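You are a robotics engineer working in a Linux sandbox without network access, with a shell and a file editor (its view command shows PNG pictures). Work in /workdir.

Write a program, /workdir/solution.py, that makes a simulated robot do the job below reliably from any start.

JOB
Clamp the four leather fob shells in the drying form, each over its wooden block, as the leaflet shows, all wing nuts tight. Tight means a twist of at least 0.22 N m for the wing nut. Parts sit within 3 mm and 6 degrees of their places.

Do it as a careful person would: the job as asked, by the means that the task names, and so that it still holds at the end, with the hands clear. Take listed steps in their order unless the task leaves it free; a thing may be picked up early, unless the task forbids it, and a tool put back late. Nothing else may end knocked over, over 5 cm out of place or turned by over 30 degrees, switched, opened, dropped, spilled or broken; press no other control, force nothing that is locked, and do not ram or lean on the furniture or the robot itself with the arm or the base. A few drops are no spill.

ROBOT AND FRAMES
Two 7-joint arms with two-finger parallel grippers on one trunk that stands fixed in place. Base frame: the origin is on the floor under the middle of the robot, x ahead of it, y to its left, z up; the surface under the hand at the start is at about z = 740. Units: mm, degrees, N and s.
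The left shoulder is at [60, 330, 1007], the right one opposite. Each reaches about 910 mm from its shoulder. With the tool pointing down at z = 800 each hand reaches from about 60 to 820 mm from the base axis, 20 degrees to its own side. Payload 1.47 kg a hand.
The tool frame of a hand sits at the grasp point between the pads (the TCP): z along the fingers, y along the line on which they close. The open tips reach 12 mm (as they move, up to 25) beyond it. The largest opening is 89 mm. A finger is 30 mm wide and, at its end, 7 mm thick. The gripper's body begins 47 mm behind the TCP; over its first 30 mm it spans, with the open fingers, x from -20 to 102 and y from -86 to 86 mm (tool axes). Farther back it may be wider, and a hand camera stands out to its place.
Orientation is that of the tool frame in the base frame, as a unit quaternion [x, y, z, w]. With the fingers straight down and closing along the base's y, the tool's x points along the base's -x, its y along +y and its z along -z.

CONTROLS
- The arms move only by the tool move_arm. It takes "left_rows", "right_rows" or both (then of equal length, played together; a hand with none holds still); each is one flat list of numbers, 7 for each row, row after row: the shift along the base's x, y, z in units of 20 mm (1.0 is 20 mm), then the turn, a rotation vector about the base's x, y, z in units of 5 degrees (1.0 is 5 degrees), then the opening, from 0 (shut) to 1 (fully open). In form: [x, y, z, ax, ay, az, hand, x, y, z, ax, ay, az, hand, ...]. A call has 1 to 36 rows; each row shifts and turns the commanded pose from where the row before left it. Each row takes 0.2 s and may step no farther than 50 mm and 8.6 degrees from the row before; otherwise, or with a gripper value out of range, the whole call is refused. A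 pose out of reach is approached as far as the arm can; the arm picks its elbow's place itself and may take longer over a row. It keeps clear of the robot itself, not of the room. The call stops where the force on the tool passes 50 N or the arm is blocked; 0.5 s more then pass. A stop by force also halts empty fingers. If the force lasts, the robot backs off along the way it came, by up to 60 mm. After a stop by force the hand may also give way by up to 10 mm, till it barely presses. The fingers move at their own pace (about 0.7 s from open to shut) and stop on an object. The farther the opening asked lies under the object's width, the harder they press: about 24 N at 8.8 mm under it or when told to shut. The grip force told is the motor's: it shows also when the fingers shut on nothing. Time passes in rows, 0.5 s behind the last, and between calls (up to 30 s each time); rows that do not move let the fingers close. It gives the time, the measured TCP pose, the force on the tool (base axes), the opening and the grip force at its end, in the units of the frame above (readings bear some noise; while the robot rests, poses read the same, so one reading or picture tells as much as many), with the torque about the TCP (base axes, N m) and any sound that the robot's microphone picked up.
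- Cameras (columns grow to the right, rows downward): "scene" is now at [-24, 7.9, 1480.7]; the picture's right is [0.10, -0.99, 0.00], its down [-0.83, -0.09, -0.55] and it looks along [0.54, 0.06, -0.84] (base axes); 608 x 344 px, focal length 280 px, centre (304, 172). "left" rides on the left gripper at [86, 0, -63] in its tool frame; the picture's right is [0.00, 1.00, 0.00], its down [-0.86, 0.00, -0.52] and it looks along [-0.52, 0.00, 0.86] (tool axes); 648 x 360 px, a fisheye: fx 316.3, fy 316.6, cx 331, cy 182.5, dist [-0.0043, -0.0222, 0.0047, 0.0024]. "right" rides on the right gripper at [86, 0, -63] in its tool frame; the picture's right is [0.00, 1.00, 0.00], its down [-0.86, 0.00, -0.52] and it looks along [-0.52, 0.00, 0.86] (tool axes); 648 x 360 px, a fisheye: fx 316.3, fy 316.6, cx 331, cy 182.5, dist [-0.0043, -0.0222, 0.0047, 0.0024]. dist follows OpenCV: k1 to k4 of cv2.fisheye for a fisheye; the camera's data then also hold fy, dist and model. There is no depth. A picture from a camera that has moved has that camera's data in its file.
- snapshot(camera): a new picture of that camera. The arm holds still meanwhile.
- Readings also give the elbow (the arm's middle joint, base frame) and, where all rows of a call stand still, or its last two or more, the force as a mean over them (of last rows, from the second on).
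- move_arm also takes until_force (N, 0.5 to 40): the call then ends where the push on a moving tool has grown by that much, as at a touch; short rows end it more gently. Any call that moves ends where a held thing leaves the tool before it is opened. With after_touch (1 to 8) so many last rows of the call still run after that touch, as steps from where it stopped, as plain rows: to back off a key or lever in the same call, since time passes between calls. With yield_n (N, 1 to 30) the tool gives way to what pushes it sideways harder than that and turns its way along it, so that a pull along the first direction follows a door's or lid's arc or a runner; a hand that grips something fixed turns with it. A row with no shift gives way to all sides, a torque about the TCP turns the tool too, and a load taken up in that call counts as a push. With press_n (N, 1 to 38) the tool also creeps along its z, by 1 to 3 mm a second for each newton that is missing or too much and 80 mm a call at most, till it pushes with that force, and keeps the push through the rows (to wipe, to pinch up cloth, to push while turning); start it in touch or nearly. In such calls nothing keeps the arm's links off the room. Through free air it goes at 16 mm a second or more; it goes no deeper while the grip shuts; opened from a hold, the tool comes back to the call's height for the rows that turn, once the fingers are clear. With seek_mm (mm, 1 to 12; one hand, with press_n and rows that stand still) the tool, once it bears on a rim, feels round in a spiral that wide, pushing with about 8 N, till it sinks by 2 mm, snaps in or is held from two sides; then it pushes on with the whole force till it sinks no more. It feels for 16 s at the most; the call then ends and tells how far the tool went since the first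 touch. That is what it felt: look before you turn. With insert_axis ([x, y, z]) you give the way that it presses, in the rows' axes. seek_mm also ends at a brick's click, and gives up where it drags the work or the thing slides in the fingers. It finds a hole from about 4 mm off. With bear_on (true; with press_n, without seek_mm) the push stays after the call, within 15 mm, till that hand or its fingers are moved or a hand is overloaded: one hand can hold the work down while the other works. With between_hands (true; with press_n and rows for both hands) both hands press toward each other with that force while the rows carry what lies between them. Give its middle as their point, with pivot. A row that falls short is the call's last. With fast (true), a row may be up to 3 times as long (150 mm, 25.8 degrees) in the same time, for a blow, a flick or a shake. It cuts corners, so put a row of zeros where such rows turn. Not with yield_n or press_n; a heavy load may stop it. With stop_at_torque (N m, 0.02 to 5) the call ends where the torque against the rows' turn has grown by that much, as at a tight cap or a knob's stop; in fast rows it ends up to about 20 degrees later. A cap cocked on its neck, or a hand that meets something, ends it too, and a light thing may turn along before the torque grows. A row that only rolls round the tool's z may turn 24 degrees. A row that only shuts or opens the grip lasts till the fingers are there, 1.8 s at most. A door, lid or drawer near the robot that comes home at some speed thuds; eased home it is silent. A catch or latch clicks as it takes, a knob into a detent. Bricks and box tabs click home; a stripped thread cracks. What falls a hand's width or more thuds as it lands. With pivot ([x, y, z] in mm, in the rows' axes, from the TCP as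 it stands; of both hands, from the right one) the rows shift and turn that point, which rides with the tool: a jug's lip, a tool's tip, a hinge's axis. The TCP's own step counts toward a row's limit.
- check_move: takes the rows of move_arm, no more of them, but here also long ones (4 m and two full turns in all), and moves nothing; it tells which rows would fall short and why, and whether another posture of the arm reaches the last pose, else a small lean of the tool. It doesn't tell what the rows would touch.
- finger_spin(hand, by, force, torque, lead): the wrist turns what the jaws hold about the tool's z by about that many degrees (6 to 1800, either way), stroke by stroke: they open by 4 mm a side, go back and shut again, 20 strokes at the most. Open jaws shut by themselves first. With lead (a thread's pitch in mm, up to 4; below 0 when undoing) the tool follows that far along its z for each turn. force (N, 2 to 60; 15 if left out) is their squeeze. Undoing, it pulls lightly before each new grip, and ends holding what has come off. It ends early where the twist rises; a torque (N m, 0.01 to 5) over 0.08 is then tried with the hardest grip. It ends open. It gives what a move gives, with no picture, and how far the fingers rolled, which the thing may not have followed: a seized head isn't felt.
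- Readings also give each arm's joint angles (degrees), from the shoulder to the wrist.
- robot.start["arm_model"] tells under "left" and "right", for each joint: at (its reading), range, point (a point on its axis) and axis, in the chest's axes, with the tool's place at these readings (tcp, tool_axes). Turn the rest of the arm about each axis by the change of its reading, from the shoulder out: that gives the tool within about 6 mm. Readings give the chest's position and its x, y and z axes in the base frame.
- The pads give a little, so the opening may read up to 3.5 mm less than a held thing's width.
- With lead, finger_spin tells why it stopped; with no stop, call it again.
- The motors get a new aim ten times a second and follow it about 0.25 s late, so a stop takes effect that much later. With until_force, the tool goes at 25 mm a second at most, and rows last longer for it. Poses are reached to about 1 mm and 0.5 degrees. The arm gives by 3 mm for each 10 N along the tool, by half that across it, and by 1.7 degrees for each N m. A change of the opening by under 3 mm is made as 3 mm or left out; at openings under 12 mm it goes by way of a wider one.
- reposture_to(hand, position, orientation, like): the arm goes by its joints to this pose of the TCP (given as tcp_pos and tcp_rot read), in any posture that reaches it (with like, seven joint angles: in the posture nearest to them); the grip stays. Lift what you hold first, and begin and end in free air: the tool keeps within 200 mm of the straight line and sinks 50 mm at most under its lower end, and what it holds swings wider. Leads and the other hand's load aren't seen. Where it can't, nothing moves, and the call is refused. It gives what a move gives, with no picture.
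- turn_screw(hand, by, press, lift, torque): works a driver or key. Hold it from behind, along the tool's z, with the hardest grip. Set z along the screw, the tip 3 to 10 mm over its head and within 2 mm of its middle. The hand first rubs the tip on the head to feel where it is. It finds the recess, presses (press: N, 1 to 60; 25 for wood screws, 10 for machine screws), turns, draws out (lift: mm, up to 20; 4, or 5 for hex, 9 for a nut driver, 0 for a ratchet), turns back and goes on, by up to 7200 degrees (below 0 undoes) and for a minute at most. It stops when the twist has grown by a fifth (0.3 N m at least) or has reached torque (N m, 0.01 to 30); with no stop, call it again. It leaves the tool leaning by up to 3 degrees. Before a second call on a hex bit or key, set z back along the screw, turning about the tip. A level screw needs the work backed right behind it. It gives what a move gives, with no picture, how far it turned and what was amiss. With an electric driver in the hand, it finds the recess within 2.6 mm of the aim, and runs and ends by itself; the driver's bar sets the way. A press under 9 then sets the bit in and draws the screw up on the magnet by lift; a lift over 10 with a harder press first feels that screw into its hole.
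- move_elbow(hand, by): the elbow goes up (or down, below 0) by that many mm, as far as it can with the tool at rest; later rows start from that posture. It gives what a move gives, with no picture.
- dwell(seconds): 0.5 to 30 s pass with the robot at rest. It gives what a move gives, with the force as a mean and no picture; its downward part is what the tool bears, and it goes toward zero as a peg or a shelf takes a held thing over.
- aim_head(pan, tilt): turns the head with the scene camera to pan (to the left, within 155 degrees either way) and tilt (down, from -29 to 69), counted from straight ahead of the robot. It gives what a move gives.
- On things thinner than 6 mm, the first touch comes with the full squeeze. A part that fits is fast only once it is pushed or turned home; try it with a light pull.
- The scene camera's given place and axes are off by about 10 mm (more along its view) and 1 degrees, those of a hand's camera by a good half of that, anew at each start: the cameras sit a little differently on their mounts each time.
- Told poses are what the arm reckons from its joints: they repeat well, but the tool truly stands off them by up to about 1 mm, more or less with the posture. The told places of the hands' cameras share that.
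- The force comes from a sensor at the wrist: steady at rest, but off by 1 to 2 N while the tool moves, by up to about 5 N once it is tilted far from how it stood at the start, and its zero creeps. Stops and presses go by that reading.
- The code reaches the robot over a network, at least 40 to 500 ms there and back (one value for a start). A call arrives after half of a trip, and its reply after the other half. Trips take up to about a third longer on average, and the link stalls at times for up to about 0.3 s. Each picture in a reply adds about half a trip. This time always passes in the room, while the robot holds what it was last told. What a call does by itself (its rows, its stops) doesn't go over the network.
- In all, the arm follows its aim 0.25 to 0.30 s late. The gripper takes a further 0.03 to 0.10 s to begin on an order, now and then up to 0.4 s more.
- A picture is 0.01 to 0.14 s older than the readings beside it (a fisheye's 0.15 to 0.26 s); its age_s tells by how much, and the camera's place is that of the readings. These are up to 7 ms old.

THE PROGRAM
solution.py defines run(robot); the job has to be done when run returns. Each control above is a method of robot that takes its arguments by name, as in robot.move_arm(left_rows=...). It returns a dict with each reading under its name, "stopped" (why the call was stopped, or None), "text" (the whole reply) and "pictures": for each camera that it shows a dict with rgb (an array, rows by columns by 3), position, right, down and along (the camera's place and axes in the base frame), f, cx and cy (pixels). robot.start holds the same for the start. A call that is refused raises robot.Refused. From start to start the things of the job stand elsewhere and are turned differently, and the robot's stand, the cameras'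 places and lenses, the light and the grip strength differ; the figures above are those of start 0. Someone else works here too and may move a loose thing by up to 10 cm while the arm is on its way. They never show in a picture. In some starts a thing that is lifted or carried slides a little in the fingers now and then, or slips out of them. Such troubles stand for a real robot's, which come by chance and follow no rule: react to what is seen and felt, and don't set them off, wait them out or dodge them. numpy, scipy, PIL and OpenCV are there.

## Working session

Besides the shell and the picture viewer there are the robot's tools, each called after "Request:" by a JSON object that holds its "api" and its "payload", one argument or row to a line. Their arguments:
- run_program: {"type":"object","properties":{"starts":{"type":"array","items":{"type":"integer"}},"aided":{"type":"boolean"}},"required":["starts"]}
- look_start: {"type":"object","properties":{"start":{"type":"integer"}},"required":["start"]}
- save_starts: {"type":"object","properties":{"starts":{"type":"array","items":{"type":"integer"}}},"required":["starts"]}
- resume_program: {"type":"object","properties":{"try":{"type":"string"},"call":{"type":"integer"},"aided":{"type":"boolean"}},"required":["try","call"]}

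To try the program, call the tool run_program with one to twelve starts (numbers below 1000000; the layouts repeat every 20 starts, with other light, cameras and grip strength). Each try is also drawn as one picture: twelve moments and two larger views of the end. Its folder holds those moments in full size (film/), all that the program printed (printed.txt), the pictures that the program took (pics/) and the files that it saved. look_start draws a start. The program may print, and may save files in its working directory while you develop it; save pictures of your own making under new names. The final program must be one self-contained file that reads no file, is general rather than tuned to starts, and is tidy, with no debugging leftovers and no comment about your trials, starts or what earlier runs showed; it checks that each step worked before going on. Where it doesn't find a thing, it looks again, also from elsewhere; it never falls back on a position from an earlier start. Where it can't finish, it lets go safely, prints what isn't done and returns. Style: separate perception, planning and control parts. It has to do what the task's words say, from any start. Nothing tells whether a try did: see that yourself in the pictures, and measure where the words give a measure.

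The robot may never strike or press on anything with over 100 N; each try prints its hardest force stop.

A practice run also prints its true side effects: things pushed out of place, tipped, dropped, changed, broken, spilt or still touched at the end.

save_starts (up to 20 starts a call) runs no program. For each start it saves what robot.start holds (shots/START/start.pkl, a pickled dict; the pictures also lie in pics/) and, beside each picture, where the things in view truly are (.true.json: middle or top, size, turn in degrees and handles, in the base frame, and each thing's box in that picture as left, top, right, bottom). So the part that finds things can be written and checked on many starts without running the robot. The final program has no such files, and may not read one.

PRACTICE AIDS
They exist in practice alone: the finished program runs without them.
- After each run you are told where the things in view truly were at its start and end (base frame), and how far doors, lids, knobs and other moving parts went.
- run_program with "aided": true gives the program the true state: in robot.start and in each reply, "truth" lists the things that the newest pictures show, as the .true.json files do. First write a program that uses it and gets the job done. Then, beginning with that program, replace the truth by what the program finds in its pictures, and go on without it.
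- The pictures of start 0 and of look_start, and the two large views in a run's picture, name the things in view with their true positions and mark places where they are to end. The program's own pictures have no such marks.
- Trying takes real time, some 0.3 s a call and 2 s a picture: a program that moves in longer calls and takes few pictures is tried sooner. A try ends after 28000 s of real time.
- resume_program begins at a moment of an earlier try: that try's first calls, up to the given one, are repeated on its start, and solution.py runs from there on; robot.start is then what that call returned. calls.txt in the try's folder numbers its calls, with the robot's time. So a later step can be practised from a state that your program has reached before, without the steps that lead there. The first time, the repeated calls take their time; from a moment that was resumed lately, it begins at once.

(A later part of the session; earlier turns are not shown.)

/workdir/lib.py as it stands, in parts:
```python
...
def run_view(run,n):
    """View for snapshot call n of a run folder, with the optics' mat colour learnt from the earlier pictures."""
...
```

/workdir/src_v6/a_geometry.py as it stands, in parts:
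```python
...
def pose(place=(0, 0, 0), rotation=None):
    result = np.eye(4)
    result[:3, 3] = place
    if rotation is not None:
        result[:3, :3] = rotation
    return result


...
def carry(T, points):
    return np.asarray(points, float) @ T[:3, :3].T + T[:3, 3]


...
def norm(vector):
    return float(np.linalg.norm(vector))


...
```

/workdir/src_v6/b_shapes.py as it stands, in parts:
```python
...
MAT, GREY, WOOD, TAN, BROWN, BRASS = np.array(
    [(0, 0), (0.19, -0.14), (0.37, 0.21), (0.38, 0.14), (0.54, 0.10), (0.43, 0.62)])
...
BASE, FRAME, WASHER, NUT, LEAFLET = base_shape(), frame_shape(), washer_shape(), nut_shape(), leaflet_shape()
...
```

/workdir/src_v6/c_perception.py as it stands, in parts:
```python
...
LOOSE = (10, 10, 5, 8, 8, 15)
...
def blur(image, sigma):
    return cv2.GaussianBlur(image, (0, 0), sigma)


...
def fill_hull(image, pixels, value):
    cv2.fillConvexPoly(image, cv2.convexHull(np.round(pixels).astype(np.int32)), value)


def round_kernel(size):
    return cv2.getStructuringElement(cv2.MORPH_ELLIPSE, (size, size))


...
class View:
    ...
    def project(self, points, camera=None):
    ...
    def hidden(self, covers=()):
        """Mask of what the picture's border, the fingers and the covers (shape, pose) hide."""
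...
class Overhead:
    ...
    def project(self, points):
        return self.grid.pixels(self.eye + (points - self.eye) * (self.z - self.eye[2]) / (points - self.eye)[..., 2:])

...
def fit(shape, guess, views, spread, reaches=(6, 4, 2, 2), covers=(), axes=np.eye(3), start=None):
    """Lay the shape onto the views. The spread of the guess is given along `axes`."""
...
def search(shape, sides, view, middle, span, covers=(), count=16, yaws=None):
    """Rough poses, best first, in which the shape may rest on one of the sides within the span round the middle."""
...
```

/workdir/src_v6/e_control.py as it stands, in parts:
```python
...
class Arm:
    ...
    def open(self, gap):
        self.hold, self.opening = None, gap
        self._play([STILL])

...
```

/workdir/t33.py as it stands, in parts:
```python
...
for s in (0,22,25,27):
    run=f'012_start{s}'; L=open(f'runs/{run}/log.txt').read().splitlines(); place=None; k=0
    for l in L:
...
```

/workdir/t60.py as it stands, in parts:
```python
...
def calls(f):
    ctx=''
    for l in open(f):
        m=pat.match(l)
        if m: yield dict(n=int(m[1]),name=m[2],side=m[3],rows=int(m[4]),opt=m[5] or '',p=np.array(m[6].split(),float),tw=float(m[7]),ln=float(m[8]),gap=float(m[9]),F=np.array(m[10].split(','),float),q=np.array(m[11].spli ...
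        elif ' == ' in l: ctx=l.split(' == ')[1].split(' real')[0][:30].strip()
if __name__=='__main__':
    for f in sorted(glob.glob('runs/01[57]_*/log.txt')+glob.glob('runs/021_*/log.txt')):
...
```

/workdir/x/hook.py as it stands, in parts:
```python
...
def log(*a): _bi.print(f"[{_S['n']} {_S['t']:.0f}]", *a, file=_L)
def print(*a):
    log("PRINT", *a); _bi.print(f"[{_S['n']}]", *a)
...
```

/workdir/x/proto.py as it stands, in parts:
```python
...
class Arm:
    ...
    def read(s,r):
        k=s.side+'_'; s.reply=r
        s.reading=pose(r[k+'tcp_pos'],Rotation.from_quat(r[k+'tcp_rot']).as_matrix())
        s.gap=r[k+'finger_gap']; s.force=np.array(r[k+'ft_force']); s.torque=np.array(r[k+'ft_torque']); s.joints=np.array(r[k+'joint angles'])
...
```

```bash
cd /workdir; cat > t61.py <<'EOF'
from t60 import *
import collections
for f in sorted(glob.glob('runs/01[57]_*/log.txt')+glob.glob('runs/021_*/log.txt')):
    s=int(f.split('start')[1].split('/')[0]); C=list(calls(f))
    if s%20 not in (4,14): continue
    R=[c for c in C if c['side']=='r']
    for i,c in enumerate(R):
        if c['el'][1]<-378 and c['name']=='move_arm':
            park=any(np.linalg.norm(d['p']-(409,-361,980))<16 for d in R[i:i+7]) 
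            print(s,c['n'],'PARK' if park else '    ',c['ctx'][:12],R[i-1]['p'],R[i-1]['tw'],R[i-1]['sw'],'->',c['p'],c['tw'],c['sw'],c['el'][1],'B' if 'blocked' in c['stop'] else '')
n=0; stops=[]
for f in glob.glob('runs/0*/log.txt'):
    try: C=list(calls(f))
    except Exception: continue
    for c in C:
        if c['name'].startswith('repost'):
            n+=1
            if c['stop']: stops.append((f,c['n'],c['stop']))
print(n,stops)
EOF
python3 t61.py | cut -c1-200; grep -h -B1 "repostu" runs/021_start141/log.txt | grep "  \. " | sed 's/ F \[.*q \[/ q [/' | cut -c1-170 | tail -12; grep -h "refused" runs/0*/log.txt | cut -c1-250 | head
```

```text
114 28      survey [ 548 [ 547.1 -368.2  964.2] -85.8 -16.0 -> [ 458.  -295.1  980.6] 0.0 85.0 -416.0 
114 699      examine wing [467.6 161.3 814.2] -60.8 -46.0 -> [ 458.3 -192.1  941.2] -13.9 91.0 -425.0 B
114 701      examine wing [ 459.4 -193.2  941.8] -13.9 67.0 -> [ 456.  -294.9  980. ] -0.0 84.0 -415.0 
144 32 PARK survey [ 534 [ 534.3 -351.1  964. ] -87.4 -5.0 -> [ 455.8 -357.6  973.2] -32.5 82.0 -411.0 B
144 34 PARK survey [ 534 [ 455.8 -357.7  972.8] -32.6 61.0 -> [ 409.7 -357.1  974.3] -1.6 83.0 -409.0 B
144 36 PARK survey [ 534 [ 409.8 -357.2  974.1] -1.6 60.0 -> [ 409.5 -360.8  981.1] -0.0 64.0 -388.0 
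154 33      survey [ 544 [ 543.9 -366.1  965.8] -85.6 -9.0 -> [ 451.9 -398.8  972.8] -31.4 88.0 -412.0 B
154 35      survey [ 544 [ 452.3 -399.7  973.1] -31.5 66.0 -> [ 407.5 -412.6  974.5] -6.1 85.0 -401.0 B
154 36      survey [ 544 [ 407.5 -412.6  974.5] -6.1 85.0 -> [ 398.3 -421.2  980.1] 0.0 96.0 -407.0 
154 270      examine wash [ 485.3 -286.2  933. ] 10.4 20.0 -> [ 418.8 -388.1  967.1] 2.4 91.0 -412.0 B
154 272      examine wash [ 419.  -388.   968.2] 2.4 67.0 -> [ 398.1 -422.7  980.3] 0.3 80.0 -390.0 
154 420      examine wing [654.6 -17.6 852.5] 3.7 -22.0 -> [ 397.2 -421.6  979.3] 0.4 76.0 -386.0 
154 630      examine wing [ 445.7 -151.   871.9] -64.4 7.0 -> [ 430.6 -241.6  908.2] -42.6 58.0 -414.0 B
154 632      examine wing [ 430.7 -241.5  908.2] -42.6 29.0 -> [ 422.7 -284.7  924.3] -32.2 54.0 -411.0 B
154 634      examine wing [ 422.8 -284.7  924.2] -32.1 15.0 -> [ 397.4 -421.2  980.5] 0.1 91.0 -401.0 
154 816      wring wing n [653.8 -17.3 856.1] -6.6 -44.0 -> [ 419.2 -383.9  967.5] -0.8 81.0 -403.0 B
154 818      wring wing n [ 419.1 -383.6  967.3] -0.8 58.0 -> [ 398.1 -422.   980.1] -0.1 73.0 -383.0 
154 876      wring wing n [653.9 -16.7 857.3] -9.9 -23.0 -> [ 398.5 -421.4  978.8] 0.3 77.0 -388.0 
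1014 32 PARK survey [ 546 [ 544.9 -368.6  965.1] -85.4 -18.0 -> [ 480.6 -364.3  971.3] -44.8 87.0 -417.0 B
1014 34 PARK survey [ 546 [ 481.1 -365.4  971.8] -45.0 64.0 -> [ 451.7 -358.8  969.3] -27.2 79.0 -408.0 B
1014 36 PARK survey [ 546 [ 451.5 -358.8  968.9] -27.3 57.0 -> [ 406.9 -360.5  981.1] 0.2 90.0 -414.0 
1014 437 PARK examine wash [ 543.8 -243.3  936.3] -62.6 -2.0 -> [ 407.  -362.   979.7] 0.3 56.0 -379.0 
1034 45 PARK survey [ 543 [ 543.9 -367.8  965.4] -85.6 -12.0 -> [ 449.4 -355.3  969.9] -26.5 80.0 -409.0 B
1034 47 PARK survey [ 543 [ 449.2 -355.4  969.6] -26.5 58.0 -> [ 408.9 -359.   980.4] -0.1 90.0 -414.0 
1034 259 PARK examine wash [656.2 -16.4 837.1] 31.3 -20.0 -> [ 409.3 -359.9  980.3] -0.0 63.0 -387.0 
1034 608      examine wing [469.6 120.6 814.8] -60.6 -39.0 -> [ 432.9 -166.8  912.5] -24.1 71.0 -418.0 B
1034 610 PARK examine wing [ 432.9 -166.7  912.4] -24.1 45.0 -> [ 428.4 -206.3  925.9] -18.8 69.0 -423.0 B
1034 612 PARK examine wing [ 428.8 -207.1  926.2] -18.9 38.0 -> [ 410.5 -329.1  965.8] -3.1 79.0 -411.0 B
1034 613 PARK recover wing [ 410.5 -329.1  965.8] -3.1 79.0 -> [ 410.4 -328.9  965.6] -3.1 79.0 -411.0 
1034 614 PARK recover wing [ 410.4 -328.9  965.6] -3.1 79.0 -> [ 410.2 -328.9 1010.8] -3.1 81.0 -413.0 
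1034 617 PARK examine wing [ 410.5 -325.3  907.5] -91.0 4.0 -> [ 409.1 -359.8  980.3] 0.2 80.0 -404.0 
1034 728 PARK screw wing n [654.8 -16.8 852.3] -69.9 -46.0 -> [ 415.1 -345.   972.8] -2.2 82.0 -410.0 B
1034 730 PARK screw wing n [ 415.1 -345.1  972.6] -2.2 60.0 -> [ 409.2 -359.1  980.5] -0.3 66.0 -390.0 
1034 805 PARK wring wing n [653.  -17.1 856.4] -11.9 -32.0 -> [ 408.9 -359.4  980.6] -0.2 80.0 -404.0 
1034 874 PARK wring wing n [652.9 -16.5 858. ] -13.5 -18.0 -> [ 409.5 -359.5  980.8] 0.0 60.0 -384.0 
128 []
[1 4]    . reposture l 0 {'hand': 'left'} [398.2 420.7 979.8] tw 0.2 ln 0.2 gap 88.8 q [-13 -24  -2 138  -1  66   1] el [  -9  315 1296] sw 3 
[2 8]    . reposture r 0 {'hand': 'right'} [ 377.3 -478.3  979.7] tw -0.1 ln 0.1 gap 88.8 q [-24 -24   0 138   0  66   0] el [  -4 -301 1296] sw 1 
[4 9]    . snapshot scene
[5 12]    . reposture l 0 {'hand': 'left'} [398.3 420.6 979.8] tw 0.1 ln 0.2 gap 88.8 q [-13 -24  -2 138  -1  66   1] el [  -9  315 1296] sw 3 
[6 14]    . reposture r 0 {'hand': 'right'} [ 377.5 -478.1  980. ] tw 0.0 ln 0.2 gap 88.8 q [-24 -24   0 138   0  66   0] el [  -5 -301 1296] sw 1 
```

```bash
cd /workdir; awk -F'[][ ]' '$2>=138 && $2<=215' runs/021_start142/log.txt | grep -v "  \. \|miss \[\|bias\|== examine" | cut -c1-200 | head -44; echo ......; awk -F'[][ ]' '$2>=548 && $2<=640' runs/021_start1014/log.txt | grep "identify\|grasp\|until_force\|move_arm . 1 .*gap 0" | sed 's/ T \[.*//' | cut -c1-180 | head -40
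```

```text
[138 244] SETBACK in insert the oval block slipped out of the fingers
[138 244] PRINT Trying again, as the oval block slipped out of the fingers.
[138 244] == recover oval block [-44.  34.] real 367
[140 247] == survey [399.3 286.3 892. ]
[143 253] spot oval block [366. 244. 751.] t171 m0.96; oval block [292. 414. 758.] t99 m0.63; oval block [244. 313. 758.] t88 m0.49
[143 253] grasp left [374.1 239.3 769.6] tw 8 ln 31 w 57.0/73 cost 85.3 det 1 cr 0.1 rough False
[147 260] identify oval block c[365.5 243.7 750.6] yaw 81.7 tilt 170.6 q0.97 d0.97 v1.00 -> oval block c[366.1 243.6 752.4] yaw 82.0 tilt 170.7 q0.82 d0.97 v1.00 
[147 260] grasp left [374.6 239.2 771.7] tw 8 ln 31 w 57.0/73 cost 83.5 det 1 cr 0.0 rough False
[147 260] == take real 383
[151 267] == put_down oval block [-44.  34.] real 392
[156 278] grasp left [691.6 406.9 762.4] tw -79 ln 0 w 57.0/73 cost 63.0 det 1 cr 0.0 rough False
[160 282] identify oval block c[689.9 412.2 757.7] yaw 17.6 tilt 90.0 q1.00 d1.00 v1.00 -> oval block c[694.4 402.1 747.1] yaw 21.1 tilt 177.2 q0.58 d0.81 v1.00 
[160 282] grasp left [694.5 402.1 761.6] tw -75 ln 0 w 57.0/73 cost 123.1 det 2 cr 0.0 rough False
[160 282] == take real 412
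[164 291] == put_down oval block [-44.  34.] real 419
[172 310] grasp left [308.1 583.4 762.4] tw 100 ln 0 w 57.0/73 cost 71.0 det 1 cr 0.0 rough False
[177 316] identify oval block c[312.7 580.2 757.7] yaw -124.8 tilt 90.0 q1.00 d1.00 v1.00 -> oval block c[305.5 588.1 747.5] yaw -119.9 tilt 178.9 q0.91 d0.98 v1.00 
[177 316] grasp left [313.4 583.6 767. ] tw -75 ln 30 w 57.0/73 cost 85.8 det 1 cr 0.0 rough False
[177 316] == take real 447
[184 332] == put_down oval block [-44.  34.] real 459
[191 347] grasp left [607.8 417.  762.4] tw 60 ln 0 w 57.0/73 cost 63.2 det 1 cr 0.0 rough False
[195 350] identify oval block c[605.8 411.8 757.7] yaw -21.1 tilt 90.0 q1.00 d1.00 v1.00 -> oval block c[613.  424.2 748.8] yaw -24.6 tilt 178.4 q0.82 d0.92 v1.00 
[195 350] grasp left [609.  416.  768.2] tw -123 ln 30 w 57.0/73 cost 91.5 det 1 cr 0.0 rough False
[195 350] == take real 483
[200 364] == put_down oval block [-44.  34.] real 493
[207 376] grasp left [735.1 407.7 762.3] tw -59 ln 0 w 57.0/73 cost 64.7 det 1 cr 0.0 rough False
[211 380] identify oval block c[731.7 412.2 757.7] yaw 37.1 tilt 90.0 q1.00 d1.00 v1.00 -> oval block c[744.  396.4 747.4] yaw 40.4 tilt 177.9 q0.75 d0.89 v1.00 
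[211 380] grasp left [743.5 396.9 765.2] tw 35 ln 2 w 34.8/51 cost 123.0 det 2 cr 0.0 rough False
[211 380] == take real 514
......
[549 861]    . move_arm r 1  [579.9  91.7 861.7] tw -29.0 ln 25.2 gap 0.0 F [0.8, 0.0, -0.1]
[556 870] grasp left [579.1  89.  787.3] tw 39 ln 2 w 24.2/40 cost 50.1 det 0 cr 46.1 rough False
[562 881] identify washer c[579.1  89.8 765.7] yaw 14.5 tilt 2.1 q0.98 d0.00 v1.00 -> None 
[565 888] grasp left [576.6  93.3 794.9] tw -14 ln 16 w 24.2/40 cost 25.2 det 0 cr 10.6 rough False
[570 896] identify washer c[578.5  91.4 770. ] yaw 21.2 tilt 2.2 q0.94 d0.65 v1.00 -> washer c[580.3  90.5 773.2] yaw 27.5 tilt 3.6 q0.66 d0.49 v1.00 
[570 896] grasp left [579.   90.5 794.7] tw 22 ln 4 w 24.2/40 cost 5.5 det 0 cr 4.9 rough False
[572 902]    . move_arm l 4 {'until_force': 5} [579.1  89.7 798. ] tw 22.4 ln 3.6 gap 39.9 F [0.0, 0.6, 0.6]
[574 904]    . move_arm l 1  [578.1  89.8 798.9] tw 22.5 ln 3.7 gap 0.0 F [0.1, 0.5, -0.1]
[580 912] grasp left [573.5  95.8 797.4] tw -15 ln 20 w 24.2/40 cost 19.5 det 1 cr 9.3 rough True
[585 919] identify washer c[578.7  91.4 770.3] yaw -0.6 tilt 0.3 q0.94 d0.77 v1.00 -> washer c[579.4  91.4 771.2] yaw -5.0 tilt 0.9 q0.70 d0.45 v1.00 
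[585 919] grasp left [572.9  89.  798.2] tw 45 ln 20 w 24.2/40 cost 15.9 det 1 cr 6.3 rough True
[587 925]    . move_arm l 5 {'until_force': 5} [573.3  89.5 800.5] tw 45.5 ln 20.1 gap 39.9 F [0.1, 1.0, 3.4]
[588 926]    . move_arm l 1  [573.2  90.  800.5] tw 45.5 ln 19.9 gap 0.0 F [0.2, 1.8, 4.3]
[595 936] grasp left [573.3  97.  796.3] tw -16 ln 20 w 24.3/40 cost 19.6 det 1 cr 9.4 rough True
[600 943] identify washer c[578.5  92.6 770.1] yaw 13.7 tilt 4.7 q0.94 d0.60 v1.00 -> washer c[579.5  91.6 772.3] yaw 15.7 tilt 2.6 q0.71 d0.53 v1.00 
[600 943] grasp left [578.5  91.6 793.8] tw 10 ln 3 w 24.2/40 cost 18.2 det 0 cr 17.6 rough False
[602 950]    . move_arm l 4 {'until_force': 5} [578.2  91.2 797.7] tw 10.5 ln 2.7 gap 40.5 F [-0.3, 0.5, 0.6]
[604 952]    . move_arm l 1  [578.4  91.1 798.9] tw 10.5 ln 2.7 gap 0.0 F [-0.2, 0.3, 0.3]
[610 960] grasp left [572.9  96.4 796.3] tw -16 ln 20 w 24.3/40 cost 19.6 det 1 cr 9.4 rough True
[615 966] identify washer c[578.1  92.  770. ] yaw 2.4 tilt 4.6 q0.93 d0.61 v1.00 -> washer c[578.4  91.6 771.3] yaw -1.8 tilt 1.5 q0.70 d0.50 v1.00 
[615 966] grasp left [577.6  91.6 798.2] tw 25 ln 20 w 24.2/40 cost 13.9 det 1 cr 6.9 rough True
[617 973]    . move_arm l 5 {'until_force': 5} [578.5  90.9 800.7] tw 24.8 ln 19.9 gap 40.5 F [-0.3, 0.7, 4.4]
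[618 974]    . move_arm l 1  [578.4  90.8 800.7] tw 24.8 ln 20.3 gap 0.0 F [0.2, 0.4, 4.7]
[624 983] grasp left [575.1 103.8 796.3] tw -36 ln 20 w 24.2/40 cost 20.8 det 1 cr 11.0 rough True
[628 988] identify washer c[578.5  97.9 769.5] yaw -2.9 tilt 1.7 q0.98 d0.87 v1.00 -> washer c[577.   96.2 770.1] yaw 2.6 tilt 8.0 q0.69 d0.53 v1.00 
[628 988] grasp left [577.   96.2 792. ] tw 44 ln 0 w 24.3/40 cost 21.1 det 1 cr 18.5 rough True
[630 995]    . move_arm l 5 {'until_force': 5} [577.4  95.6 797. ] tw 44.4 ln 0.2 gap 40.5 F [-0.8, 0.5, 1.0]
[632 997]    . move_arm l 1  [576.2  95.8 798.1] tw 44.4 ln 0.2 gap 0.0 F [-0.5, 0.1, 0.3]
[638 1004] grasp left [572.1  84.1 793.9] tw 86 ln 20 w 24.3/40 cost 36.4 det 1 cr 21.3 rough True
```

```bash
cd /workdir; grep -c "rough True" runs/021_*/log.txt | grep -v ":0"; cat > t62.py <<'EOF'
from lib import *
import re
from multiprocessing import Pool
def one(run):
    out=[]; looks=sorted(int(os.path.basename(f)[4:-3]) for f in glob.glob(f'runs/{run}/look*.pk'))
    for l in open(f'runs/{run}/log.txt'):
        m=re.match(r'\[(\d+) \d+\] identify washer c\[([^]]*)\] yaw (\S+) tilt (\S+).*-> washer c\[([^]]*)\] yaw (\S+) tilt (\S+)',l)
        if not m: continue
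        n=int(m[1]); c=np.array(m[5].split(),float); ns=looks[looks.index(n)-1:looks.index(n)+1]
        try: vs=[run_view(run,k) for k in ns]
        except Exception: continue
        if float(m[7])>30:
            s=max((fit(WASHER,T,vs,LOOSE,(4,2,2)) for T in search(WASHER,WASHER.other_sides,vs[-1],(*c[:2],742),15,count=4)),key=lambda s:s.merit,default=None)
            if s is None: continue
        else: s=fit(WASHER,pose(c-(0,0,2)),vs,LOOSE,(4,2,2))
        for v in vs:
            mask=np.zeros(v.size[::-1],np.uint8); fill_hull(mask,v.project(carry(s.pose,WASHER.points)),1); shown=v.hidden()<.5
            ins=shown&(cv2.erode(mask,round_kernel(3))>0); ring=shown&(cv2.dilate(mask,round_kernel(31))>cv2.dilate(mask,round_kernel(9)))
            t=v.tones[...,1:].copy(); t[...,1]=np.minimum(t[...,1],BRASS[1]); col=np.linalg.norm(t-BRASS,axis=2)<.3
            gl=blur(v.raw.astype(np.float32),.7).max(2)>245
            out.append((run,n,float(m[7]),s.merit,*np.median(v.tones[ins][:,1:],axis=0),col[ins].mean(),(col|v.glare)[ins].mean(),(col|gl)[ins].mean(),col[ring].mean(),(col&~gl)[ring].mean()))
    return out
if __name__=='__main__':
    cv2.setNumThreads(1)
    with Pool(2) as p: R=sum(p.map(one,[os.path.basename(d) for d in sorted(glob.glob('runs/021_*')+glob.glob('runs/017_*'))]),[])
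    pickle.dump(R,open('t62.pk','wb'))
    A=np.array([r[2:] for r in R]); cloth=np.array([r[0].endswith('1052') and r[1]>307 for r in R])
    for name,k in (('real',~cloth&(A[:,1]>.5)),('cloth',cloth)):
        print(name,k.sum(),'tilt merit rg gb in in+glareG in+glareMax ring ring-glare'); print(np.quantile(A[k],[0,.02,.1,.5,.9,.98,1],axis=0))
    for r in R:
        if not(r[0].endswith('1052') and r[1]>307) and r[3]>.5 and (r[8]<.55 or r[9]>.12): print(r[0],r[1],np.array(r[2:]))
EOF
time python3 t62.py
```

```text
runs/021_start1014/log.txt:14
runs/021_start1052/log.txt:7
runs/021_start143/log.txt:1
runs/021_start149/log.txt:2
real 242 tilt merit rg gb in in+glareG in+glareMax ring ring-glare
[[ 0.    0.51   nan   nan   nan   nan   nan   nan   nan]
 [ 0.1   0.51   nan   nan   nan   nan   nan   nan   nan]
 [ 0.4   0.55   nan   nan   nan   nan   nan   nan   nan]
 [ 1.3   0.77   nan   nan   nan   nan   nan   nan   nan]
 [ 3.6   0.86   nan   nan   nan   nan   nan   nan   nan]
 [23.5   0.89   nan   nan   nan   nan   nan   nan   nan]
 [35.2   0.91   nan   nan   nan   nan   nan   nan   nan]]
cloth 30 tilt merit rg gb in in+glareG in+glareMax ring ring-glare
[[56.4   0.43  0.14  0.16  0.21  0.21  0.21  0.36  0.36]
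 [56.4   0.43  0.23  0.19  0.3   0.3   0.3   0.37  0.37]
 [59.2   0.46  0.31  0.28  0.36  0.36  0.36  0.48  0.48]
 [62.2   0.52  0.37  0.58  0.96  0.96  0.96  0.97  0.97]
 [73.4   0.58  0.38  0.85  1.    1.    1.    1.    1.  ]
 [75.5   0.63  0.4   0.87  1.    1.    1.    1.    1.  ]
 [75.5   0.63  0.41  0.87  1.    1.    1.    1.    1.  ]]
021_start1052 295 [ 1.1   0.81  0.17 -0.06  0.18  0.18  0.18  0.08  0.08]
021_start141 297 [0.6  0.75 0.19 0.14 0.14 0.14 0.14 0.   0.  ]
021_start149 509 [2.8  0.52 0.28 0.21 0.47 0.47 0.47 0.05 0.05]
021_start149 555 [1.3  0.59 0.32 0.36 0.5  0.5  0.5  0.07 0.07]
numpy/_core/fromnumeric.py:3860: RuntimeWarning: Mean of empty slice.
  return _methods._mean(a, axis=axis, dtype=dtype,
numpy/_core/_methods.py:136: RuntimeWarning: invalid value encountered in divide
  ret = um.true_divide(
/workdir/t62.py:21: RuntimeWarning: Mean of empty slice.
  out.append((run,n,float(m[7]),s.merit,*np.median(v.tones[ins][:,1:],axis=0),col[ins].mean(),(col|v.glare)[ins].mean(),(col|gl)[ins].mean(),col[ring].mean(),(col&~gl)[ring].mean()))
numpy/_core/_methods.py:144: RuntimeWarning: invalid value encountered in scalar divide
  ret = ret.dtype.type(ret / rcount)
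numpy/_core/fromnumeric.py:3860: RuntimeWarning: Mean of empty slice.
  return _methods._mean(a, axis=axis, dtype=dtype,
numpy/_core/_methods.py:136: RuntimeWarning: invalid value encountered in divide
  ret = um.true_divide(
/workdir/t62.py:21: RuntimeWarning: Mean of empty slice.
  out.append((run,n,float(m[7]),s.merit,*np.median(v.tones[ins][:,1:],axis=0),col[ins].mean(),(col|v.glare)[ins].mean(),(col|gl)[ins].mean(),col[ring].mean(),(col&~gl)[ring].mean()))
numpy/_core/_methods.py:144: RuntimeWarning: invalid value encountered in scalar divide
  ret = ret.dtype.type(ret / rcount)

real	0m15.015s
user	0m23.186s
sys	0m1.580s
```

```bash
cd /workdir; cat > t63.py <<'EOF'
import re,glob,collections
S=collections.defaultdict(lambda:[0,0]); bad=[]
for f in sorted(glob.glob('runs/01[57]_*/log.txt')+glob.glob('runs/021_*/log.txt')):
    L=open(f).read().split('\n'); inj='INJECT on' in '\n'.join(L[:5]); idt=g=None
    for i,l in enumerate(L):
        if ' identify ' in l: idt=l
        elif '] grasp ' in l: g=l
        elif '== take' in l:
            m=re.search(r'-> (.*?) c\[([^]]*)\] yaw \S+ tilt (\S+)',idt); ln=float(re.search(r' ln (\S+)',g)[1])
            nxt=next(x for x in L[i+1:] if ' == ' in x); ok='recover' not in nxt
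            k=(m[1].split()[-1],'tilted' if float(m[3])>35 else 'upright','lean' if ln-(float(m[3]) if float(m[3])<35 else 0)>8 else 'straight','inj' if inj or '1052' in f else 'nat'); S[k][0]+=1; S[k][1]+=not ok
            if not ok and k[3]=='nat': bad.append((f[5:-8],l.split()[0],k[:3],m[2],next(x for x in L[i+1:] if 'PRINT' in x)[-45:]))
for k in sorted(S): print(k,S[k])
for b in bad: print(b)
EOF
python3 t63.py
```

```text
('block', 'tilted', 'lean', 'inj') [10, 0]
('block', 'tilted', 'lean', 'nat') [1, 0]
('block', 'tilted', 'straight', 'inj') [6, 0]
('block', 'upright', 'lean', 'inj') [6, 0]
('block', 'upright', 'lean', 'nat') [5, 0]
('block', 'upright', 'straight', 'inj') [45, 2]
('block', 'upright', 'straight', 'nat') [101, 0]
('frame', 'upright', 'straight', 'inj') [13, 0]
('frame', 'upright', 'straight', 'nat') [25, 0]
('nut', 'tilted', 'lean', 'inj') [1, 0]
('nut', 'tilted', 'lean', 'nat') [2, 0]
('nut', 'tilted', 'straight', 'inj') [15, 1]
('nut', 'tilted', 'straight', 'nat') [59, 2]
('nut', 'upright', 'lean', 'inj') [1, 0]
('nut', 'upright', 'lean', 'nat') [8, 0]
('nut', 'upright', 'straight', 'inj') [20, 0]
('nut', 'upright', 'straight', 'nat') [94, 4]
('shell', 'upright', 'lean', 'inj') [2, 0]
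('shell', 'upright', 'lean', 'nat') [14, 0]
('shell', 'upright', 'straight', 'inj') [42, 0]
('shell', 'upright', 'straight', 'nat') [96, 1]
('washer', 'tilted', 'lean', 'inj') [6, 6]
('washer', 'tilted', 'straight', 'inj') [10, 9]
('washer', 'upright', 'lean', 'inj') [18, 14]
('washer', 'upright', 'lean', 'nat') [11, 0]
('washer', 'upright', 'straight', 'inj') [60, 19]
('washer', 'upright', 'straight', 'nat') [90, 0]
('015_start114', '[401', ('nut', 'upright', 'straight'), ' 496.6 -211.8  756.2', 'INT Trying again, as the left arm fell short.')
('015_start114', '[416', ('nut', 'upright', 'straight'), ' 496.3 -212.   757.2', 'INT Trying again, as the left arm fell short.')
('015_start114', '[436', ('nut', 'upright', 'straight'), ' 495.7 -212.7  754.7', 'INT Trying again, as the left arm fell short.')
('015_start117', '[541', ('nut', 'upright', 'straight'), '192.6 174.2 747.6', 'in, as the fingers closed to 0 mm, not 38 mm.')
('015_start120', '[334', ('nut', 'tilted', 'straight'), ' 577.  -280.5  747.7', 'n, as the fingers closed to 20 mm, not 38 mm.')
('017_start147', '[172', ('shell', 'upright', 'straight'), '517.2 425.3 756.4', '; the commanded pose is now the measured one.')
('021_start143', '[513', ('nut', 'tilted', 'straight'), ' 513.2 -258.9  745.4', 'ing again, as something is under the fingers.')
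```

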